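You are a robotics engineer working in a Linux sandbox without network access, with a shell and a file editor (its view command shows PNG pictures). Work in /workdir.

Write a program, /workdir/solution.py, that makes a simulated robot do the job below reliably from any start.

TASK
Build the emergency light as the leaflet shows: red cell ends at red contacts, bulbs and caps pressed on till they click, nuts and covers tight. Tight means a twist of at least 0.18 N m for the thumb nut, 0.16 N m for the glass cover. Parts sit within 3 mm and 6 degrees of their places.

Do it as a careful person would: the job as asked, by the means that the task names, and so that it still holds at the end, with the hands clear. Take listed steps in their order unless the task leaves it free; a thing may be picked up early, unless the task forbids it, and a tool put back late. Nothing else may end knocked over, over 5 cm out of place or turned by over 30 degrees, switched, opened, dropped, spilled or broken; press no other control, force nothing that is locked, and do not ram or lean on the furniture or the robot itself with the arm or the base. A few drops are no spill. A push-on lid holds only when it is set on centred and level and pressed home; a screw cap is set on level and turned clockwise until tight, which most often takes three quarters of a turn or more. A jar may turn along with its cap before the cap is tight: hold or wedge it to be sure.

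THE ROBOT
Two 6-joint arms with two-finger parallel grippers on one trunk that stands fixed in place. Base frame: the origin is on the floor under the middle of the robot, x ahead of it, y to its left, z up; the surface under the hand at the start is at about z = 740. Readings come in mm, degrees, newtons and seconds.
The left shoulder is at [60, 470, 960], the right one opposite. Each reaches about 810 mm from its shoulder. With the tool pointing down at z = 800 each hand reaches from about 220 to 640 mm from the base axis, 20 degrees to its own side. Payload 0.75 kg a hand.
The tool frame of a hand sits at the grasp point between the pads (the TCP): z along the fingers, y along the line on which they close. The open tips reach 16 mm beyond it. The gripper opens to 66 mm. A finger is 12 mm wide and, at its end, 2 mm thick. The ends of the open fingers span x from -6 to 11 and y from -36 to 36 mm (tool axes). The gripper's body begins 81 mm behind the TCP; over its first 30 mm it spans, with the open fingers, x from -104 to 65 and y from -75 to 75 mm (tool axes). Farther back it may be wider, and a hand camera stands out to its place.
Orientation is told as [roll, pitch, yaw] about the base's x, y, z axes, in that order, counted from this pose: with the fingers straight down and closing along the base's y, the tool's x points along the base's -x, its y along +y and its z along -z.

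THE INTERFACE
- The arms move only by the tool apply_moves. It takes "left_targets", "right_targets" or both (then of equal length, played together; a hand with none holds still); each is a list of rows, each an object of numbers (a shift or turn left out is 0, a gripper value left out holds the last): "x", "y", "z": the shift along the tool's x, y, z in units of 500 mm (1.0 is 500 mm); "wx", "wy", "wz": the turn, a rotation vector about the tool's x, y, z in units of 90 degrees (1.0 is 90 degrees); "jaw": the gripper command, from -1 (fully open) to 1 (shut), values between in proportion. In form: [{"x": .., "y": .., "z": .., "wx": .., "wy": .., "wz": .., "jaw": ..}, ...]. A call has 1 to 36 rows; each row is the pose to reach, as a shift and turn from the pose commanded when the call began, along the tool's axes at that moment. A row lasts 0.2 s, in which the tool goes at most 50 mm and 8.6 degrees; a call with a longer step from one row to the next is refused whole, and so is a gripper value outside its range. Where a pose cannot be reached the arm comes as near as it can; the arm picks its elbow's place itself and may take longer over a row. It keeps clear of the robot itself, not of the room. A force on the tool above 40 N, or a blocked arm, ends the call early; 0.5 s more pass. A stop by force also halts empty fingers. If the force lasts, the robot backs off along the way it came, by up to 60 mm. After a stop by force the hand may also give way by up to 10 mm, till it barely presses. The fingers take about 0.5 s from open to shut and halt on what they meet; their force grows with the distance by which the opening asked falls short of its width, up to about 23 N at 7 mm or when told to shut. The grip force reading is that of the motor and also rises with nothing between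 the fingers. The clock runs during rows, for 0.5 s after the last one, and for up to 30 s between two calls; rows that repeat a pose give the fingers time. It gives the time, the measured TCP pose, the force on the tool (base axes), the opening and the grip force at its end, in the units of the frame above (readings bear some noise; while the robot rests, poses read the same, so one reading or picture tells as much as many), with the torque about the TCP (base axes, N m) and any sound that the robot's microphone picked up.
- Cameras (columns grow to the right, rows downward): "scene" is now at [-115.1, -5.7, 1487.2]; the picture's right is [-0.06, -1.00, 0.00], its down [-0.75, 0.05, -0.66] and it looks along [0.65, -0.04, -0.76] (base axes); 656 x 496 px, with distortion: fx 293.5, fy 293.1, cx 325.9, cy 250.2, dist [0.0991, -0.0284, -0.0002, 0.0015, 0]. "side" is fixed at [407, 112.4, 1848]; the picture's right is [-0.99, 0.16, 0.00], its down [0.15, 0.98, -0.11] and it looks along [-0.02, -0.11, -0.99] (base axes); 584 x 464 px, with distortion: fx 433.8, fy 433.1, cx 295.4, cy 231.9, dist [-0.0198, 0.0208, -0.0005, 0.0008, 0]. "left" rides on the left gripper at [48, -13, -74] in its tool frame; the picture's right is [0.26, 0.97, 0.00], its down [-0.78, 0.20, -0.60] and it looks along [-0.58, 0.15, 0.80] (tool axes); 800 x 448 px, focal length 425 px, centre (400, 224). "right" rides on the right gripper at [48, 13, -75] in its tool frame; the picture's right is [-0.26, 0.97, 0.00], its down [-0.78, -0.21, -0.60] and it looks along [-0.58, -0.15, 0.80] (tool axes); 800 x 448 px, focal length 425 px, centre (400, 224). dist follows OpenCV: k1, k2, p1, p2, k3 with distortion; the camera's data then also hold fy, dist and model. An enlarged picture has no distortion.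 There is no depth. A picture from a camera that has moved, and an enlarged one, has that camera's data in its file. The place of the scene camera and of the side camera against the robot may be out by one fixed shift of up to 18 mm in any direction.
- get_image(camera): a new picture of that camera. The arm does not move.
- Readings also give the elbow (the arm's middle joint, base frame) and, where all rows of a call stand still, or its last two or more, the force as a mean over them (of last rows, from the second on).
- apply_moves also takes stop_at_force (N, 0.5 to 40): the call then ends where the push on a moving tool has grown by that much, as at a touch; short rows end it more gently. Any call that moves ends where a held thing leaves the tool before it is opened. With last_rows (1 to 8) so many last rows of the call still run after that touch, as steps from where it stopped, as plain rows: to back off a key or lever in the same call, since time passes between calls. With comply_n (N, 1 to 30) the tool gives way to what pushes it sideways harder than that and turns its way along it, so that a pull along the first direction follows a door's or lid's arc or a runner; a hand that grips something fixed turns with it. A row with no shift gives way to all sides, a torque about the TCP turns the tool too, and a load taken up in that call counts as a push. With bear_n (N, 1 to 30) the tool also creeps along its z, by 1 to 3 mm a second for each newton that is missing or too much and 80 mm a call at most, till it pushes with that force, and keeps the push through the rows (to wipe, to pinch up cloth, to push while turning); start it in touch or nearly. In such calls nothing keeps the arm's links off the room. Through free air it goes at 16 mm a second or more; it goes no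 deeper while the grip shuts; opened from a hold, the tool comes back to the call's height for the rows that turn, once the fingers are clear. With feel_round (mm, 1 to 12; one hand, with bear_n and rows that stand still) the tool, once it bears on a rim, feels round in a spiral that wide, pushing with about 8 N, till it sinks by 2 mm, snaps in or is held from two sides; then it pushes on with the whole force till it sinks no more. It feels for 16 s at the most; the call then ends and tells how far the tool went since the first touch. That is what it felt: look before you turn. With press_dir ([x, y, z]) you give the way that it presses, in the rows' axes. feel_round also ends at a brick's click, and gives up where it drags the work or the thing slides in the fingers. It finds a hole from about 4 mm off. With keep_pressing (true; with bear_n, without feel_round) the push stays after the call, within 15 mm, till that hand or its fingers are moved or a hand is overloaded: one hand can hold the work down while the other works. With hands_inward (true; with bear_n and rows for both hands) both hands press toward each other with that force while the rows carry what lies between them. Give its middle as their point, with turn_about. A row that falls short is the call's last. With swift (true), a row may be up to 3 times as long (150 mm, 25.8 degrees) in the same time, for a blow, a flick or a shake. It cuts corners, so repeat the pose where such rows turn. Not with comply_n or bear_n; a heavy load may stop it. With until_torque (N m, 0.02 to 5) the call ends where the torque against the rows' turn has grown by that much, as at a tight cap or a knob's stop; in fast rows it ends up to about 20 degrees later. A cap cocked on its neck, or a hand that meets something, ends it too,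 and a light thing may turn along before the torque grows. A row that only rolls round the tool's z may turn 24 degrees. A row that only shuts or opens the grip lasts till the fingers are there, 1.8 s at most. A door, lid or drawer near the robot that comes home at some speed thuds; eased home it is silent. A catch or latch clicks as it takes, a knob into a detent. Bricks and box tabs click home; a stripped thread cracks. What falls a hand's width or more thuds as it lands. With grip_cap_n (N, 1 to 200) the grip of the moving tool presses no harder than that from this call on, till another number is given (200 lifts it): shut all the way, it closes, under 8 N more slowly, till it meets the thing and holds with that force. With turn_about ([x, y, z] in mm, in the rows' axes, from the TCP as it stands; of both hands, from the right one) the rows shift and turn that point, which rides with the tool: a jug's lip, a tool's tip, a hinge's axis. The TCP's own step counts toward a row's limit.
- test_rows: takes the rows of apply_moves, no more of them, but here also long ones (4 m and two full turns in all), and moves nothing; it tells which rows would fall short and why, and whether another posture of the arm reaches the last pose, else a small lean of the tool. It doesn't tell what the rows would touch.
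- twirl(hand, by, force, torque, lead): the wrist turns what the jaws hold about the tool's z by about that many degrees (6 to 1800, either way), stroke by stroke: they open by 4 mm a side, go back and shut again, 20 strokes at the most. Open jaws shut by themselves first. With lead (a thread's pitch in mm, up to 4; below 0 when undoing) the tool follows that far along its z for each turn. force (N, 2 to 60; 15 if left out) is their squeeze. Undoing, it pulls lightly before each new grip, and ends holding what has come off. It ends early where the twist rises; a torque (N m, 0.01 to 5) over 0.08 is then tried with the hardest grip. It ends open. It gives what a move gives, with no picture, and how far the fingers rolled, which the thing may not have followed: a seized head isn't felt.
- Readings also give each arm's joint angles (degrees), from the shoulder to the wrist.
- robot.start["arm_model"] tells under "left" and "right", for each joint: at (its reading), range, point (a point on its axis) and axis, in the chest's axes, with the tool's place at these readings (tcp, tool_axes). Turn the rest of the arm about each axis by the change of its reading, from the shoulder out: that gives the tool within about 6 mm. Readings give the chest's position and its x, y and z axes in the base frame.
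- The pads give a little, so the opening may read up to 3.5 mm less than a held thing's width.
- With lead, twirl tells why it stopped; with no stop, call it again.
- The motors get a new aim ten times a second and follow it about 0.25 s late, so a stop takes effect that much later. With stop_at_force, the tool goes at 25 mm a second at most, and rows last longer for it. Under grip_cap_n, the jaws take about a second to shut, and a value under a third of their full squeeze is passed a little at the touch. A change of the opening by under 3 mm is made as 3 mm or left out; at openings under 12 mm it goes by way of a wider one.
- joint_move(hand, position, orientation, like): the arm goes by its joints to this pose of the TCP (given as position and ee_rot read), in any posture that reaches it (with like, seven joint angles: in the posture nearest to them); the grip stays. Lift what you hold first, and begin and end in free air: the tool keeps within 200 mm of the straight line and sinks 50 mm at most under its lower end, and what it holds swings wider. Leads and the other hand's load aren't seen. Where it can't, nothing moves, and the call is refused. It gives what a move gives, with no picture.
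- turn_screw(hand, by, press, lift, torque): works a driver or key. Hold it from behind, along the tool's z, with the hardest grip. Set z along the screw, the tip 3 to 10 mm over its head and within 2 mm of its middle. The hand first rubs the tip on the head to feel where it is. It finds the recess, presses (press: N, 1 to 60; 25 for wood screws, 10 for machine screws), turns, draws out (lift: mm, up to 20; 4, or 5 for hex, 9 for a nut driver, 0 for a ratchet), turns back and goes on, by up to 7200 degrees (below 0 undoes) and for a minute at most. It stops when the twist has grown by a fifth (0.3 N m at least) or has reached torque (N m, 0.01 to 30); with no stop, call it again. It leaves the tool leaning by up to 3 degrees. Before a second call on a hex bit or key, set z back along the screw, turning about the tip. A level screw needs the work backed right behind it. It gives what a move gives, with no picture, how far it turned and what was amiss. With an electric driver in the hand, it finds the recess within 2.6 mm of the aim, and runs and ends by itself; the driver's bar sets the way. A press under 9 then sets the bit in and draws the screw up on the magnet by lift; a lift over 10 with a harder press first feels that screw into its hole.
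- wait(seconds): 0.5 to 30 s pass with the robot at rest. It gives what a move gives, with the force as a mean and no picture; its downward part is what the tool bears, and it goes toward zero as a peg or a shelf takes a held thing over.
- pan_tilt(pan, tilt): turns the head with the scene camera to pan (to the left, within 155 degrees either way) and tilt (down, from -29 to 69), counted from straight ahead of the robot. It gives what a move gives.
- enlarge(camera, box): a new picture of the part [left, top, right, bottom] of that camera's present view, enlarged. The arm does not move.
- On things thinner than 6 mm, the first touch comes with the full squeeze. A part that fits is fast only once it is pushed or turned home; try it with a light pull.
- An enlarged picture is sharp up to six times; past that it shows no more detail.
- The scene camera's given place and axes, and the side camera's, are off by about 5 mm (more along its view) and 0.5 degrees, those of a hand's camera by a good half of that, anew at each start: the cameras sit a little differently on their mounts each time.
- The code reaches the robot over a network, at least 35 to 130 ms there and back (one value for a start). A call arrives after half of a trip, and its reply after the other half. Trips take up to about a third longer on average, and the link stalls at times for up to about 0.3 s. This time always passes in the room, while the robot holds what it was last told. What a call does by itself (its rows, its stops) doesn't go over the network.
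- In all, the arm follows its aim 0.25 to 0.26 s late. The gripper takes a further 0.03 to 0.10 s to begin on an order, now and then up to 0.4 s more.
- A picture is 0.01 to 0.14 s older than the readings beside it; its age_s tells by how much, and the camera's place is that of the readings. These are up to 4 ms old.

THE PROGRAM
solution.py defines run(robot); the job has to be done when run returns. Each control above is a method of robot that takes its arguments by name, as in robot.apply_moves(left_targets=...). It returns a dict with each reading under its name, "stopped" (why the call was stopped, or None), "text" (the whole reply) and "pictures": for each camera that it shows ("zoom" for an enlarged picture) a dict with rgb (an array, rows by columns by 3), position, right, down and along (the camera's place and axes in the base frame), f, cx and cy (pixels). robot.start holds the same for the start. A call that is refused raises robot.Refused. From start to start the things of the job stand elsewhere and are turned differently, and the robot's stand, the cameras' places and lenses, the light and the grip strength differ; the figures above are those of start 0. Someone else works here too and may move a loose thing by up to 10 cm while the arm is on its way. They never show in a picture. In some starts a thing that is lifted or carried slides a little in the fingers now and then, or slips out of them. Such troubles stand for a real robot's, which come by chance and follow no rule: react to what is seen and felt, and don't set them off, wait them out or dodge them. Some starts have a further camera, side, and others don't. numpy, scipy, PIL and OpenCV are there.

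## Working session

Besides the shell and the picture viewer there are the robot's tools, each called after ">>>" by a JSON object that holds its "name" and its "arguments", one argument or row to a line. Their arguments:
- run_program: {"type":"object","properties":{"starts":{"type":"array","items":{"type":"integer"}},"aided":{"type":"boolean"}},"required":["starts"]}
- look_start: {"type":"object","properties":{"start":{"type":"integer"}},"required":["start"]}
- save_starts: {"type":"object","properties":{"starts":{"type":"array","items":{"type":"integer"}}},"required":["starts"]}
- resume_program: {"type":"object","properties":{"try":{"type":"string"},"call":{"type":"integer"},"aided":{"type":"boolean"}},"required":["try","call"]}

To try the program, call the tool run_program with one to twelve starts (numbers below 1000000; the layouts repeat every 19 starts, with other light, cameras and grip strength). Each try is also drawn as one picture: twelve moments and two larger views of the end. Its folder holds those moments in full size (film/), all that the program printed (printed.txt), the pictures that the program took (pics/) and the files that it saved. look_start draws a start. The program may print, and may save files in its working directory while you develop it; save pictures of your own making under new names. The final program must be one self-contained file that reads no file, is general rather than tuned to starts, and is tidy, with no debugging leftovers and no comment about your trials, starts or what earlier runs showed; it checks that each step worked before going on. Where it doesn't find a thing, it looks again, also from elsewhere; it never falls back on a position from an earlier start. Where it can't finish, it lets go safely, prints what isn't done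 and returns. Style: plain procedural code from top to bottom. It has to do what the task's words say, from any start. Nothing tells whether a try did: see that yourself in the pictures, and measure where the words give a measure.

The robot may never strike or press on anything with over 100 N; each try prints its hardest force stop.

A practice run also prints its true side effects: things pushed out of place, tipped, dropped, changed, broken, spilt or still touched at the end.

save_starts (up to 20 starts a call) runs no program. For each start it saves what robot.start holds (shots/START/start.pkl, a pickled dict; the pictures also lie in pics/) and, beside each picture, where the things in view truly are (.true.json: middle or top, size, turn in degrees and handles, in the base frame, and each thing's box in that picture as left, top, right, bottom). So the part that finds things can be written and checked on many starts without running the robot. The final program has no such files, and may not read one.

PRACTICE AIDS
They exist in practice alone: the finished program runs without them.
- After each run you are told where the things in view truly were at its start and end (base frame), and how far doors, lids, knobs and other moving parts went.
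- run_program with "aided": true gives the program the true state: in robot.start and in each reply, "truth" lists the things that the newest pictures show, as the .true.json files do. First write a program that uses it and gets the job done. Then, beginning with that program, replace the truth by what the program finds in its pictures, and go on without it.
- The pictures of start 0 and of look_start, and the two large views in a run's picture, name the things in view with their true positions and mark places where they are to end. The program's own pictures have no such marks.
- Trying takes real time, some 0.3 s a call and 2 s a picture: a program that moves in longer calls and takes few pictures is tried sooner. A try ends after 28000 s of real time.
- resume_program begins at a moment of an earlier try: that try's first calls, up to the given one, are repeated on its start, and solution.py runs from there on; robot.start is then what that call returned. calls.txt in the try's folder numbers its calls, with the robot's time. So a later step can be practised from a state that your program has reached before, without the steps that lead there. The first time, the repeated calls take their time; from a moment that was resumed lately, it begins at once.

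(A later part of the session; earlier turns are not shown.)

>>> {"name": "run_program", "arguments": {
  "starts": [21,23,43,26,29,31,32,33]
}}

```text
start 21: the program ran to its end; ended at 1375 s after 788 calls; force stops 0; side effects: none; picture: runs/035_start21/film.png
truly, at the start (base frame, mm): emergency light housing middle [456.0, 18.0, 770.0], turned -95.0 degrees; battery cell middle [540.0, 309.0, 749.0], turned -148.0 degrees; battery cell middle [449.0, 356.0, 754.0], turned -1.0 degrees; battery cell middle [448.0, 314.0, 754.0], turned -1.0 degrees; battery cell middle [558.0, 212.0, 749.0], turned 94.0 degrees; charger module middle [365.0, 413.0, 754.0], turned 173.0 degrees; mains terminal middle [350.0, 253.0, 749.0], turned 118.0 degrees; surge module middle [321.0, 354.0, 752.0], turned -98.0 degrees; front plate middle [245.0, 28.0, 765.0], turned -98.0 degrees; spot reflector middle [575.0, -169.0, 757.0], turned -128.0 degrees; spot reflector middle [281.0, -370.0, 757.0], turned 80.0 degrees; thumb nut middle [279.0, 228.0, 752.0], turned 68.0 degrees; spot bulb middle [388.0, -167.0, 753.0], turned -30.0 degrees; glass cover middle [402.0, -250.0, 760.0], turned 73.0 degrees; thumb nut middle [241.0, 358.0, 752.0], turned 114.0 degrees; spot bulb middle [286.0, -186.0, 753.0], turned -89.0 degrees
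truly, at the end (base frame, mm): emergency light housing middle [390.0, 91.0, 770.0], turned -98.0 degrees; battery cell middle [397.0, 144.0, 761.0], turned 171.0 degrees; battery cell middle [403.0, 176.0, 761.0], turned -9.0 degrees; battery cell middle [388.0, 78.0, 761.0], turned 171.0 degrees; surge module middle [405.0, 5.0, 764.0], turned 81.0 degrees; front plate middle [390.0, 92.0, 797.0], turned -99.0 degrees; spot reflector middle [381.0, 31.0, 805.0], turned -116.0 degrees; spot reflector middle [398.0, 153.0, 805.0], turned 8.0 degrees; thumb nut middle [409.0, 220.0, 800.0], turned 57.0 degrees; spot bulb middle [399.0, 153.0, 801.0], turned -113.0 degrees; glass cover middle [381.0, 31.0, 808.0], turned -77.0 degrees; thumb nut middle [371.0, -37.0, 800.0], turned 59.0 degrees; spot bulb middle [381.0, 31.0, 801.0], turned -81.0 degrees; glass cover middle [399.0, 153.0, 808.0], turned -65.0 degrees; button cap middle [374.0, 94.0, 812.0], turned 114.0 degrees; pilot cap middle [406.0, 90.0, 812.0], turned 43.0 degrees
Trying again: the surge module is not where it was.
The emergency light is built.

start 23: the program ran to its end; ended at 1410 s after 863 calls; force stops 0; side effects: none; picture: runs/035_start23/film.png
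truly, at the start (base frame, mm): emergency light housing middle [484.0, 87.0, 770.0], turned -88.0 degrees; battery cell middle [427.0, 463.0, 749.0], turned -94.0 degrees; battery cell middle [490.0, 357.0, 754.0], turned 7.0 degrees; battery cell middle [496.0, 315.0, 754.0], turned 7.0 degrees; battery cell middle [414.0, 281.0, 749.0], turned -75.0 degrees; charger module middle [531.0, 511.0, 754.0], turned 62.0 degrees; mains terminal middle [271.0, 443.0, 749.0], turned 51.0 degrees; surge module middle [348.0, 407.0, 752.0], turned -66.0 degrees; front plate middle [311.0, 109.0, 765.0], turned -93.0 degrees; spot reflector middle [472.0, -110.0, 757.0], turned -166.0 degrees; spot reflector middle [255.0, -263.0, 757.0], turned -136.0 degrees; thumb nut middle [401.0, 385.0, 752.0], turned 14.0 degrees; spot bulb middle [359.0, -74.0, 753.0], turned -134.0 degrees; glass cover middle [566.0, -127.0, 760.0], turned -69.0 degrees; thumb nut middle [330.0, 317.0, 752.0], turned -95.0 degrees; spot bulb middle [383.0, -139.0, 753.0], turned -139.0 degrees
truly, at the end (base frame, mm): emergency light housing middle [454.0, 114.0, 770.0], turned -84.0 degrees; battery cell middle [449.0, 167.0, 761.0], turned -174.0 degrees; battery cell middle [452.0, 134.0, 761.0], turned 6.0 degrees; battery cell middle [454.0, 102.0, 761.0], turned -174.0 degrees; battery cell middle [445.0, 200.0, 761.0], turned 6.0 degrees; charger module middle [458.0, 68.0, 766.0], turned 96.0 degrees; mains terminal middle [436.0, 29.0, 761.0], turned -84.0 degrees; surge module middle [490.0, 34.0, 764.0], turned 96.0 degrees; front plate middle [455.0, 113.0, 797.0], turned -84.0 degrees; spot reflector middle [461.0, 52.0, 805.0], turned -160.0 degrees; spot reflector middle [448.0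, 175.0, 805.0], turned -90.0 degrees; thumb nut middle [466.0, -15.0, 800.0], turned 95.0 degrees; spot bulb middle [449.0, 175.0, 801.0], turned -114.0 degrees; glass cover middle [461.0, 52.0, 808.0], turned -54.0 degrees; thumb nut middle [441.0, 244.0, 800.0], turned -126.0 degrees; spot bulb middle [461.0, 52.0, 801.0], turned -180.0 degrees
Trying again: the left hand has no proper hold of the thumb nut.
The emergency light is built.

start 43: the program ran to its end; ended at 300 s after 159 calls; force stops 0; side effects: none; picture: runs/035_start43/film.png
truly, at the start (base frame, mm): emergency light housing middle [416.0, 4.0, 770.0], turned -90.0 degrees; battery cell middle [576.0, 342.0, 749.0], turned 63.0 degrees; battery cell middle [463.0, 289.0, 754.0], turned 9.0 degrees; battery cell middle [470.0, 248.0, 754.0], turned 9.0 degrees; battery cell middle [539.0, 232.0, 749.0], turned -73.0 degrees; charger module middle [324.0, 207.0, 754.0], turned 161.0 degrees; mains terminal middle [386.0, 259.0, 749.0], turned -8.0 degrees; surge module middle [249.0, 299.0, 752.0], turned -29.0 degrees; front plate middle [234.0, -50.0, 765.0], turned -97.0 degrees; spot reflector middle [265.0, -336.0, 757.0], turned 53.0 degrees; spot reflector middle [493.0, -322.0, 757.0], turned -40.0 degrees; thumb nut middle [324.0, 276.0, 752.0], turned -89.0 degrees; spot bulb middle [357.0, -222.0, 753.0], turned 70.0 degrees; glass cover middle [569.0, -231.0, 760.0], turned -31.0 degrees; thumb nut middle [344.0, 355.0, 752.0], turned -160.0 degrees; spot bulb middle [338.0, -297.0, 753.0], turned 144.0 degrees
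truly, at the end (base frame, mm): emergency light housing middle [400.0, 37.0, 770.0], turned -94.0 degrees; battery cell middle [660.0, 324.0, 749.0], turned -6.0 degrees; battery cell middle [401.0, 57.0, 761.0], turned -4.0 degrees; battery cell middle [406.0, 123.0, 761.0], turned -4.0 degrees; battery cell middle [403.0, 90.0, 761.0], turned 176.0 degrees; charger module middle [324.0, 207.0, 754.0], turned 161.0 degrees; mains terminal middle [386.0, 259.0, 749.0], turned -8.0 degrees; surge module middle [249.0, 299.0, 752.0], turned -29.0 degrees; front plate middle [234.0, -50.0, 765.0], turned -97.0 degrees; spot reflector middle [265.0, -336.0, 757.0], turned 53.0 degrees; spot reflector middle [493.0, -322.0, 757.0], turned -40.0 degrees; thumb nut middle [324.0, 276.0, 752.0], turned -89.0 degrees; spot bulb middle [357.0, -222.0, 753.0], turned 70.0 degrees; glass cover middle [569.0, -231.0, 760.0], turned -31.0 degrees; thumb nut middle [344.0, 355.0, 752.0], turned -160.0 degrees; spot bulb middle [338.0, -297.0, 753.0], turned 144.0 degrees
Trying again: something has slipped out of the left hand.
Trying again: the cell is not where it was.
Trying again: the hands find no way to bring a cell to its place.
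Trying again: the hands find no way to bring a cell to its place.
Trying again: the hands find no way to bring a cell to its place.
Trying again: the hands find no way to bring a cell to its place.
Trying again: the hands find no way to bring a cell to its place.
Stopped: the hands find no way to bring a cell to its place. Not done: cell, surge module, mains terminal, charger module, front plate, thumb nut, green cap, red cap, bulb, reflector, glass cover.

start 26: the program ran to its end; ended at 1263 s after 793 calls; force stops 0; side effects: none; picture: runs/035_start26/film.png
truly, at the start (base frame, mm): emergency light housing middle [439.0, 115.0, 770.0], turned -80.0 degrees; battery cell middle [383.0, 486.0, 749.0], turned 79.0 degrees; battery cell middle [388.0, 380.0, 749.0], turned 105.0 degrees; battery cell middle [531.0, 362.0, 749.0], turned -120.0 degrees; battery cell middle [450.0, 312.0, 754.0], turned 0.0 degrees; charger module middle [314.0, 473.0, 754.0], turned 87.0 degrees; mains terminal middle [244.0, 537.0, 749.0], turned -79.0 degrees; surge module middle [232.0, 354.0, 752.0], turned 179.0 degrees; front plate middle [252.0, 98.0, 765.0], turned -88.0 degrees; spot reflector middle [481.0, -94.0, 757.0], turned -135.0 degrees; spot reflector middle [205.0, -243.0, 757.0], turned -159.0 degrees; thumb nut middle [334.0, 335.0, 752.0], turned 61.0 degrees; spot bulb middle [411.0, -80.0, 753.0], turned -157.0 degrees; glass cover middle [563.0, -142.0, 760.0], turned -80.0 degrees; thumb nut middle [282.0, 340.0, 752.0], turned -34.0 degrees; spot bulb middle [298.0, -103.0, 753.0], turned -96.0 degrees
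truly, at the end (base frame, mm): emergency light housing middle [397.0, 143.0, 770.0], turned -88.0 degrees; battery cell middle [397.0, 163.0, 761.0], turned 2.0 degrees; battery cell middle [396.0, 196.0, 761.0], turned -179.0 degrees; battery cell middle [394.0, 229.0, 761.0], turned 2.0 degrees; charger module middle [399.0, 100.0, 764.0], turned 92.0 degrees; mains terminal middle [374.0, 60.0, 761.0], turned -88.0 degrees; surge module middle [428.0, 62.0, 764.0], turned 92.0 degrees; front plate middle [396.0, 144.0, 797.0], turned -88.0 degrees; spot reflector middle [398.0, 82.0, 805.0], turned -118.0 degrees; spot reflector middle [394.0, 205.0, 805.0], turned 1.0 degrees; thumb nut middle [393.0, 273.0, 800.0], turned 46.0 degrees; spot bulb middle [394.0, 206.0, 801.0], turned -110.0 degrees; glass cover middle [394.0, 206.0, 808.0], turned -96.0 degrees; thumb nut middle [402.0, 13.0, 800.0], turned 128.0 degrees; spot bulb middle [398.0, 82.0, 801.0], turned -80.0 degrees; glass cover middle [398.0, 82.0, 808.0], turned -30.0 degrees
Trying again: the cell is not where it was.
The emergency light is built.

start 29: the program ran to its end; ended at 1497 s after 880 calls; force stops 1, the hardest at 40 N; side effects: none; picture: runs/035_start29/film.png
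truly, at the start (base frame, mm): emergency light housing middle [522.0, 56.0, 770.0], turned 92.0 degrees; battery cell middle [472.0, 385.0, 754.0], turned 5.0 degrees; battery cell middle [572.0, 405.0, 749.0], turned 161.0 degrees; battery cell middle [574.0, 306.0, 749.0], turned -64.0 degrees; battery cell middle [484.0, 260.0, 754.0], turned 5.0 degrees; charger module middle [514.0, 526.0, 754.0], turned 157.0 degrees; mains terminal middle [430.0, 471.0, 749.0], turned 161.0 degrees; surge module middle [375.0, 200.0, 752.0], turned -157.0 degrees; front plate middle [296.0, 14.0, 765.0], turned -84.0 degrees; spot reflector middle [276.0, -324.0, 757.0], turned 118.0 degrees; spot reflector middle [512.0, -306.0, 757.0], turned -91.0 degrees; thumb nut middle [320.0, 255.0, 752.0], turned -105.0 degrees; spot bulb middle [507.0, -133.0, 753.0], turned -122.0 degrees; glass cover middle [575.0, -138.0, 760.0], turned -174.0 degrees; thumb nut middle [380.0, 369.0, 752.0], turned 160.0 degrees; spot bulb middle [420.0, -258.0, 753.0], turned 2.0 degrees
truly, at the end (base frame, mm): emergency light housing middle [421.0, 195.0, 770.0], turned 95.0 degrees; battery cell middle [429.0, 109.0, 761.0], turned -175.0 degrees; battery cell middle [424.0, 175.0, 761.0], turned -175.0 degrees; battery cell middle [421.0, 208.0, 761.0], turned 5.0 degrees; battery cell middle [427.0, 142.0, 761.0], turned 5.0 degrees; charger module middle [417.0, 241.0, 766.0], turned 95.0 degrees; mains terminal middle [439.0, 280.0, 761.0], turned 95.0 degrees; surge module middle [385.0, 275.0, 764.0], turned -85.0 degrees; front plate middle [421.0, 196.0, 797.0], turned 95.0 degrees; spot reflector middle [416.0, 259.0, 805.0], turned -174.0 degrees; spot reflector middle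 [426.0, 135.0, 805.0], turned -30.0 degrees; thumb nut middle [433.0, 66.0, 800.0], turned -158.0 degrees; spot bulb middle [416.0, 258.0, 801.0], turned -87.0 degrees; glass cover middle [427.0, 135.0, 808.0], turned -91.0 degrees; thumb nut middle [409.0, 325.0, 800.0], turned 132.0 degrees; spot bulb middle [427.0, 135.0, 801.0], turned 36.0 degrees
The emergency light is built.

start 31: the program ran to its end; ended at 1266 s after 774 calls; force stops 0; side effects: none; picture: runs/035_start31/film.png
truly, at the start (base frame, mm): emergency light housing middle [473.0, 103.0, 770.0], turned -90.0 degrees; battery cell middle [437.0, 425.0, 749.0], turned 93.0 degrees; battery cell middle [509.0, 412.0, 754.0], turned -6.0 degrees; battery cell middle [611.0, 320.0, 749.0], turned 152.0 degrees; battery cell middle [590.0, 242.0, 749.0], turned -68.0 degrees; charger module middle [358.0, 481.0, 754.0], turned 139.0 degrees; mains terminal middle [396.0, 329.0, 749.0], turned 155.0 degrees; surge module middle [574.0, 146.0, 752.0], turned 178.0 degrees; front plate middle [300.0, 73.0, 765.0], turned -91.0 degrees; spot reflector middle [579.0, 3.0, 757.0], turned 163.0 degrees; spot reflector middle [448.0, -265.0, 757.0], turned -26.0 degrees; thumb nut middle [360.0, 244.0, 752.0], turned -91.0 degrees; spot bulb middle [403.0, -90.0, 753.0], turned -14.0 degrees; glass cover middle [524.0, -108.0, 760.0], turned -135.0 degrees; thumb nut middle [282.0, 302.0, 752.0], turned 50.0 degrees; spot bulb middle [387.0, -174.0, 753.0], turned 47.0 degrees
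truly, at the end (base frame, mm): emergency light housing middle [441.0, 164.0, 770.0], turned -100.0 degrees; battery cell middle [439.0, 151.0, 761.0], turned 169.0 degrees; battery cell middle [457.0, 248.0, 761.0], turned -11.0 degrees; battery cell middle [450.0, 216.0, 761.0], turned 169.0 degrees; battery cell middle [445.0, 184.0, 761.0], turned -11.0 degrees; charger module middle [433.0, 118.0, 766.0], turned 79.0 degrees; mains terminal middle [400.0, 87.0, 761.0], turned 80.0 degrees; surge module middle [454.0, 77.0, 764.0], turned 80.0 degrees; front plate middle [442.0, 164.0, 797.0], turned -100.0 degrees; spot reflector middle [453.0, 225.0, 805.0], turned 46.0 degrees; spot reflector middle [431.0, 104.0, 805.0], turned -178.0 degrees; thumb nut middle [464.0, 292.0, 800.0], turned 101.0 degrees; spot bulb middle [431.0, 103.0, 801.0], turned 8.0 degrees; glass cover middle [453.0, 225.0, 808.0], turned -62.0 degrees; thumb nut middle [417.0, 36.0, 800.0], turned -35.0 degrees; spot bulb middle [453.0, 225.0, 801.0], turned 97.0 degrees
Trying again: the reflector is not where it was.
Trying again: the fingers do not get round the reflector.
The emergency light is built.

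start 32: the program ran to its end; ended at 1335 s after 765 calls; force stops 0; side effects: none; picture: runs/035_start32/film.png
truly, at the start (base frame, mm): emergency light housing middle [464.0, 30.0, 770.0], turned -92.0 degrees; battery cell middle [500.0, 388.0, 754.0], turned 0.0 degrees; battery cell middle [500.0, 346.0, 754.0], turned 0.0 degrees; battery cell middle [500.0, 304.0, 754.0], turned 0.0 degrees; battery cell middle [576.0, 250.0, 749.0], turned -118.0 degrees; charger module middle [420.0, 258.0, 754.0], turned 172.0 degrees; mains terminal middle [421.0, 341.0, 749.0], turned 147.0 degrees; surge module middle [267.0, 256.0, 752.0], turned 175.0 degrees; front plate middle [284.0, 26.0, 765.0], turned -93.0 degrees; spot reflector middle [544.0, -183.0, 757.0], turned 14.0 degrees; spot reflector middle [403.0, -343.0, 757.0], turned 162.0 degrees; thumb nut middle [324.0, 223.0, 752.0], turned -111.0 degrees; spot bulb middle [387.0, -174.0, 753.0], turned -152.0 degrees; glass cover middle [636.0, -160.0, 760.0], turned -178.0 degrees; thumb nut middle [266.0, 366.0, 752.0], turned -54.0 degrees; spot bulb middle [353.0, -231.0, 753.0], turned 97.0 degrees
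truly, at the end (base frame, mm): emergency light housing middle [421.0, 67.0, 770.0], turned -95.0 degrees; battery cell middle [423.0, 87.0, 761.0], turned -5.0 degrees; battery cell middle [429.0, 152.0, 761.0], turned -5.0 degrees; battery cell middle [420.0, 54.0, 761.0], turned 175.0 degrees; battery cell middle [426.0, 120.0, 761.0], turned 174.0 degrees; charger module middle [417.0, 21.0, 766.0], turned -95.0 degrees; mains terminal middle [388.0, -13.0, 761.0], turned 85.0 degrees; surge module middle [441.0, -18.0, 764.0], turned -95.0 degrees; front plate middle [422.0, 67.0, 797.0], turned -95.0 degrees; spot reflector middle [416.0, 5.0, 805.0], turned 24.0 degrees; spot reflector middle [427.0, 130.0, 805.0], turned 45.0 degrees; thumb nut middle [432.0, 197.0, 800.0], turned -121.0 degrees; spot bulb middle [416.0, 5.0, 801.0], turned -158.0 degrees; glass cover middle [416.0, 5.0, 808.0], turned 36.0 degrees; thumb nut middle [410.0, -62.0, 800.0], turned -121.0 degrees; spot bulb middle [427.0, 129.0, 801.0], turned 90.0 degrees
Trying again: the glass cover is not where it was.
The emergency light is built.

start 33: the program ran to its end; ended at 1394 s after 834 calls; force stops 0; side effects: none; picture: runs/035_start33/film.png
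truly, at the start (base frame, mm): emergency light housing middle [537.0, 112.0, 770.0], turned -93.0 degrees; battery cell middle [669.0, 478.0, 749.0], turned -65.0 degrees; battery cell middle [534.0, 383.0, 754.0], turned 6.0 degrees; battery cell middle [538.0, 342.0, 754.0], turned 6.0 degrees; battery cell middle [416.0, 329.0, 749.0], turned -24.0 degrees; charger module middle [505.0, 526.0, 754.0], turned 145.0 degrees; mains terminal middle [616.0, 332.0, 749.0], turned 49.0 degrees; surge module middle [351.0, 403.0, 752.0], turned -132.0 degrees; front plate middle [340.0, 124.0, 765.0], turned -91.0 degrees; spot reflector middle [361.0, -288.0, 757.0], turned 166.0 degrees; spot reflector middle [449.0, -271.0, 757.0], turned -7.0 degrees; thumb nut middle [426.0, 409.0, 752.0], turned -107.0 degrees; spot bulb middle [507.0, -125.0, 753.0], turned -54.0 degrees; glass cover middle [609.0, -112.0, 760.0], turned -49.0 degrees; thumb nut middle [332.0, 345.0, 752.0], turned -114.0 degrees; spot bulb middle [556.0, -186.0, 753.0], turned -84.0 degrees
truly, at the end (base frame, mm): emergency light housing middle [463.0, 186.0, 770.0], turned -94.0 degrees; battery cell middle [468.0, 239.0, 761.0], turned 176.0 degrees; battery cell middle [470.0, 272.0, 761.0], turned -4.0 degrees; battery cell middle [463.0, 173.0, 761.0], turned 176.0 degrees; battery cell middle [465.0, 206.0, 761.0], turned -4.0 degrees; charger module middle [460.0, 140.0, 766.0], turned 86.0 degrees; mains terminal middle [431.0, 106.0, 761.0], turned 86.0 degrees; surge module middle [484.0, 102.0, 764.0], turned 86.0 degrees; front plate middle [463.0, 187.0, 797.0], turned -94.0 degrees; spot reflector middle [457.0, 126.0, 805.0], turned -129.0 degrees; spot reflector middle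 [467.0, 249.0, 805.0], turned 80.0 degrees; thumb nut middle [453.0, 57.0, 800.0], turned -172.0 degrees; spot bulb middle [458.0, 126.0, 801.0], turned 1.0 degrees; glass cover middle [467.0, 249.0, 808.0], turned -173.0 degrees; thumb nut middle [473.0, 316.0, 800.0], turned -121.0 degrees; spot bulb middle [467.0, 249.0, 801.0], turned -12.0 degrees
Trying again: something has slipped out of the right hand.
The emergency light is built.
```

```bash
cd /workdir; awk '/CHECKPOINT charger/{f=1} /CHECKPOINT thumb/{f=0} f' runs/035_start26/notes.txt | cut -d' ' -f1,3- | cut -c1-150; echo; awk '$1>=100' runs/035_start43/notes.txt | grep -v 'route\|work' | cut -d' ' -f1,3- | cut -c1-150 | head -30
```

```text
209 CHECKPOINT charger
209 ===== charger module left  0.74 0.00 [311.4 474.5] [398.7 96.9] [46.6 43.7 77.7 2.2 58.3 48.4]
209 route 2 23.70
212 hover charger module 0.92 [-0.5 -1.0 0.1 -0.0 0.0 -0.0]
215 closed 17.00 18 [0.9 0.2 1.0 -0.3 -0.3 -0.2] 25.00
217 in hand 0.94 [0.3 0.1 0.3 -0.0 -0.0 -0.1] 17.00 4
217 route 2 20.60
220 in hand 0.82 [-4.6 0.9 4.4 0.4 -0.4 -0.2] 17.00 4
220 work 0.84 [-0.3 0.2 0.3 -0.2 0.1 -0.2]
223 in hand 0.77 [0.0 0.4 -0.1 -0.4 0.1 0.2] 17.00 12
223 work 0.69 [-0.1 0.0 0.0 0.2 -0.0 0.0]
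226 in 0 [-0.7 -0.4 6.2 0.1 0.0 0.0] [1.4 -2.9 1.0 -0.5 -0.4 -0.2] [1.0 -1.1 9.8]
231 work 0.88 [0.2 -0.3 -0.6 -0.1 -0.0 0.1]
234 touch left 0.07 [-0.2 -1.0 -3.9 -0.0 -0.1 -0.3] [2.6 -2.2 4.7]
235 CHECKPOINT front
235 ===== front plate left  0.38 0.00 [248.0 97.9] [397.3 142.9] [42.8 35.3 88.0 2.4 56.4 44.6]
237 work 0.88 [-0.2 0.5 0.4 -0.0 -0.0 -0.1]
239 hover front plate 0.89 [-0.2 0.1 0.6 -0.2 0.3 -0.2]
243 closed 23.70 24 [0.0 -0.3 1.3 -0.1 0.0 -0.1] 25.20
245 in hand 0.82 [0.0 0.1 0.0 0.1 -0.0 -0.1] 23.70 4
245 route 2 15.92
248 in hand 0.84 [0.1 0.0 0.0 0.0 0.3 -0.0] 23.70 4
251 in hand 0.84 [-0.0 -0.0 0.0 -0.0 0.0 -0.0] 23.70 4
253 in 0 [-0.0 -0.6 18.7 0.1 -0.1 -0.1] [-1.2 0.9 0.4 0.1 0.1 -0.0] [-1.1 1.6 6.7]
257 seen front plate 0.90 [-1.1 0.9 0.1 0.0 0.1 0.1]
261 survey work 0.91
261 survey ((bululb [294.0 -103.0] 0.94) (bululb [407.0 -81.0] 0.94) (glaver [570.0 -234.0] 0.91) (glaver [558.0 -142.0] 0.89) (thunut [278.0 340.0] 0

100 survey ((froate [232.0 -54.0] 0.87) (mainal [380.0 256.0] 0.96) (glaver [378.0 -375.0] 0.96) (glaver [571.0 -232.0] 0.94) (bululb [340.0 -301.0] 0
100 ===== cell left  2.97 0.00 [532.4 229.3] [402.0 85.4] [47.6 46.3 74.6 -0.4 59.7 46.9]
102 hover cell 0.97 [6.3 -3.0 -2.4 -0.1 -0.0 0.1]
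107 closed 16.60 18 [-0.0 -0.0 -1.1 0.2 0.4 0.0] 32.30
109 in hand 0.89 [0.4 0.0 -0.8 -0.0 1.3 -0.4] 16.60 4
112 in hand 0.94 [0.2 -0.0 -0.3 -0.0 0.3 -0.1] 16.60 4
115 in hand 0.93 [0.0 0.0 0.5 -0.0 -0.1 -0.1] 16.60 4
116 in 0 [-0.1 0.0 20.0 0.3 -0.1 0.4] [0.6 0.2 0.3 0.2 0.1 -0.3] [-4.8 5.3 8.0]
120 seen cell 0.95 [1.1 0.6 -1.8 -0.0 -0.0 -0.3]
120 ===== cell left  3.70 0.00 [465.5 246.1] [404.5 118.2] [44.9 42.4 82.3 -0.6 55.9 44.4]
123 hover cell 0.96 [4.0 -3.6 3.4 -0.0 0.0 -1.5]
127 closed 16.60 18 [0.8 0.3 0.3 -0.1 -0.2 -0.2] 32.00
129 in hand 0.97 [-0.2 -0.1 0.0 -0.0 0.4 -0.1] 16.60 4
133 in hand 0.97 [0.4 0.0 -0.4 -0.0 0.7 -0.2] 16.60 4
136 in hand 0.98 [-0.0 0.0 -0.0 -0.0 -0.0 -0.1] 16.60 4
138 in 0 [0.0 0.8 17.6 0.2 0.0 0.1] [0.2 0.6 -0.1 -0.1 0.2 -0.2] [-1.5 0.8 8.7]
142 seen cell 0.97 [0.6 0.4 -0.8 0.0 0.0 -0.1]
142 TROUBLE the hands find no way to bring a cell to its place
147 survey ((froate [232.0 -54.0] 0.89) (glaver [571.0 -232.0] 0.96) (mainal [380.0 256.0] 0.96) (glaver [378.0 -375.0] 0.95) (bululb [340.0 -301.0] 0
147 TROUBLE the hands find no way to bring a cell to its place
150 survey ((froate [232.0 -54.0] 0.88) (mainal [380.0 256.0] 0.96) (glaver [378.0 -375.0] 0.95) (bululb [340.0 -301.0] 0.94) (glaver [571.0 -232.0] 0
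150 TROUBLE the hands find no way to bring a cell to its place
153 survey ((froate [232.0 -54.0] 0.88) (mainal [380.0 256.0] 0.96) (glaver [378.0 -375.0] 0.96) (glaver [571.0 -232.0] 0.94) (bululb [340.0 -301.0] 0
153 TROUBLE the hands find no way to bring a cell to its place
156 survey ((froate [232.0 -54.0] 0.88) (mainal [380.0 256.0] 0.96) (glaver [378.0 -375.0] 0.95) (glaver [571.0 -232.0] 0.95) (bululb [340.0 -301.0] 0
156 TROUBLE the hands find no way to bring a cell to its place
159 survey ((froate [232.0 -54.0] 0.88) (mainal [380.0 256.0] 0.96) (glaver [571.0 -232.0] 0.96) (glaver [378.0 -375.0] 0.95) (bululb [340.0 -301.0] 0
159 TROUBLE the hands find no way to bring a cell to its place
159 END 343.21 107.80
```

```bash
cd /workdir && ls dev && wc -l dev/p*.py solution.py && ls runs | tail -20
```

```text
all0.py
all1.py
base0.py
dv.py
e1.py
e10.py
e11.py
e12.py
e13.py
e14.py
e15.py
e16.py
e17.py
e18.py
e19.py
e2.py
e20.py
e21.py
e3.py
e4.py
e5.py
e6.py
e7.py
e8.py
e9.py
ed.py
full.py
h5.py
harness.py
jl.py
kin.py
mk.sh
models0.py
mv.py
nt.sh
p1_robot.py
p2_vision.py
p3_shapes.py
p4_find.py
p5_room.py
p6_calib.py
p7_plan.py
p8_handle.py
p9_job.py
pv.py
sh.py
t1.py
t10.py
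t11.py
t12.py
t13.py
t14.py
t15.py
t16.py
t17.py
t18.py
t19.py
t2.py
t20.py
t21.py
t22.py
t23.py
t24.py
t25.py
t26.py
t27.py
t28.py
t29.py
t3.py
t30.py
t31.py
t32.py
t33.py
t34.py
t35.py
t36.py
t37.py
t38.py
t39.py
t4.py
t40.py
t5.py
t6.py
t7.py
t8.py
t9.py
tw.sh
vis.py
   322 dev/p1_robot.py
   231 dev/p2_vision.py
    70 dev/p3_shapes.py
   166 dev/p4_find.py
   140 dev/p5_room.py
   202 dev/p6_calib.py
   247 dev/p7_plan.py
   339 dev/p8_handle.py
   158 dev/p9_job.py
     7 dev/pv.py
  1930 solution.py
  3812 total
029_start0
029_start25
030_start0
031_start0
032_start0
033_start0
034_start22
034_start25
034_start27
034_start28
034_start30
034_start39
035_start21
035_start23
035_start26
035_start29
035_start31
035_start32
035_start33
035_start43
```

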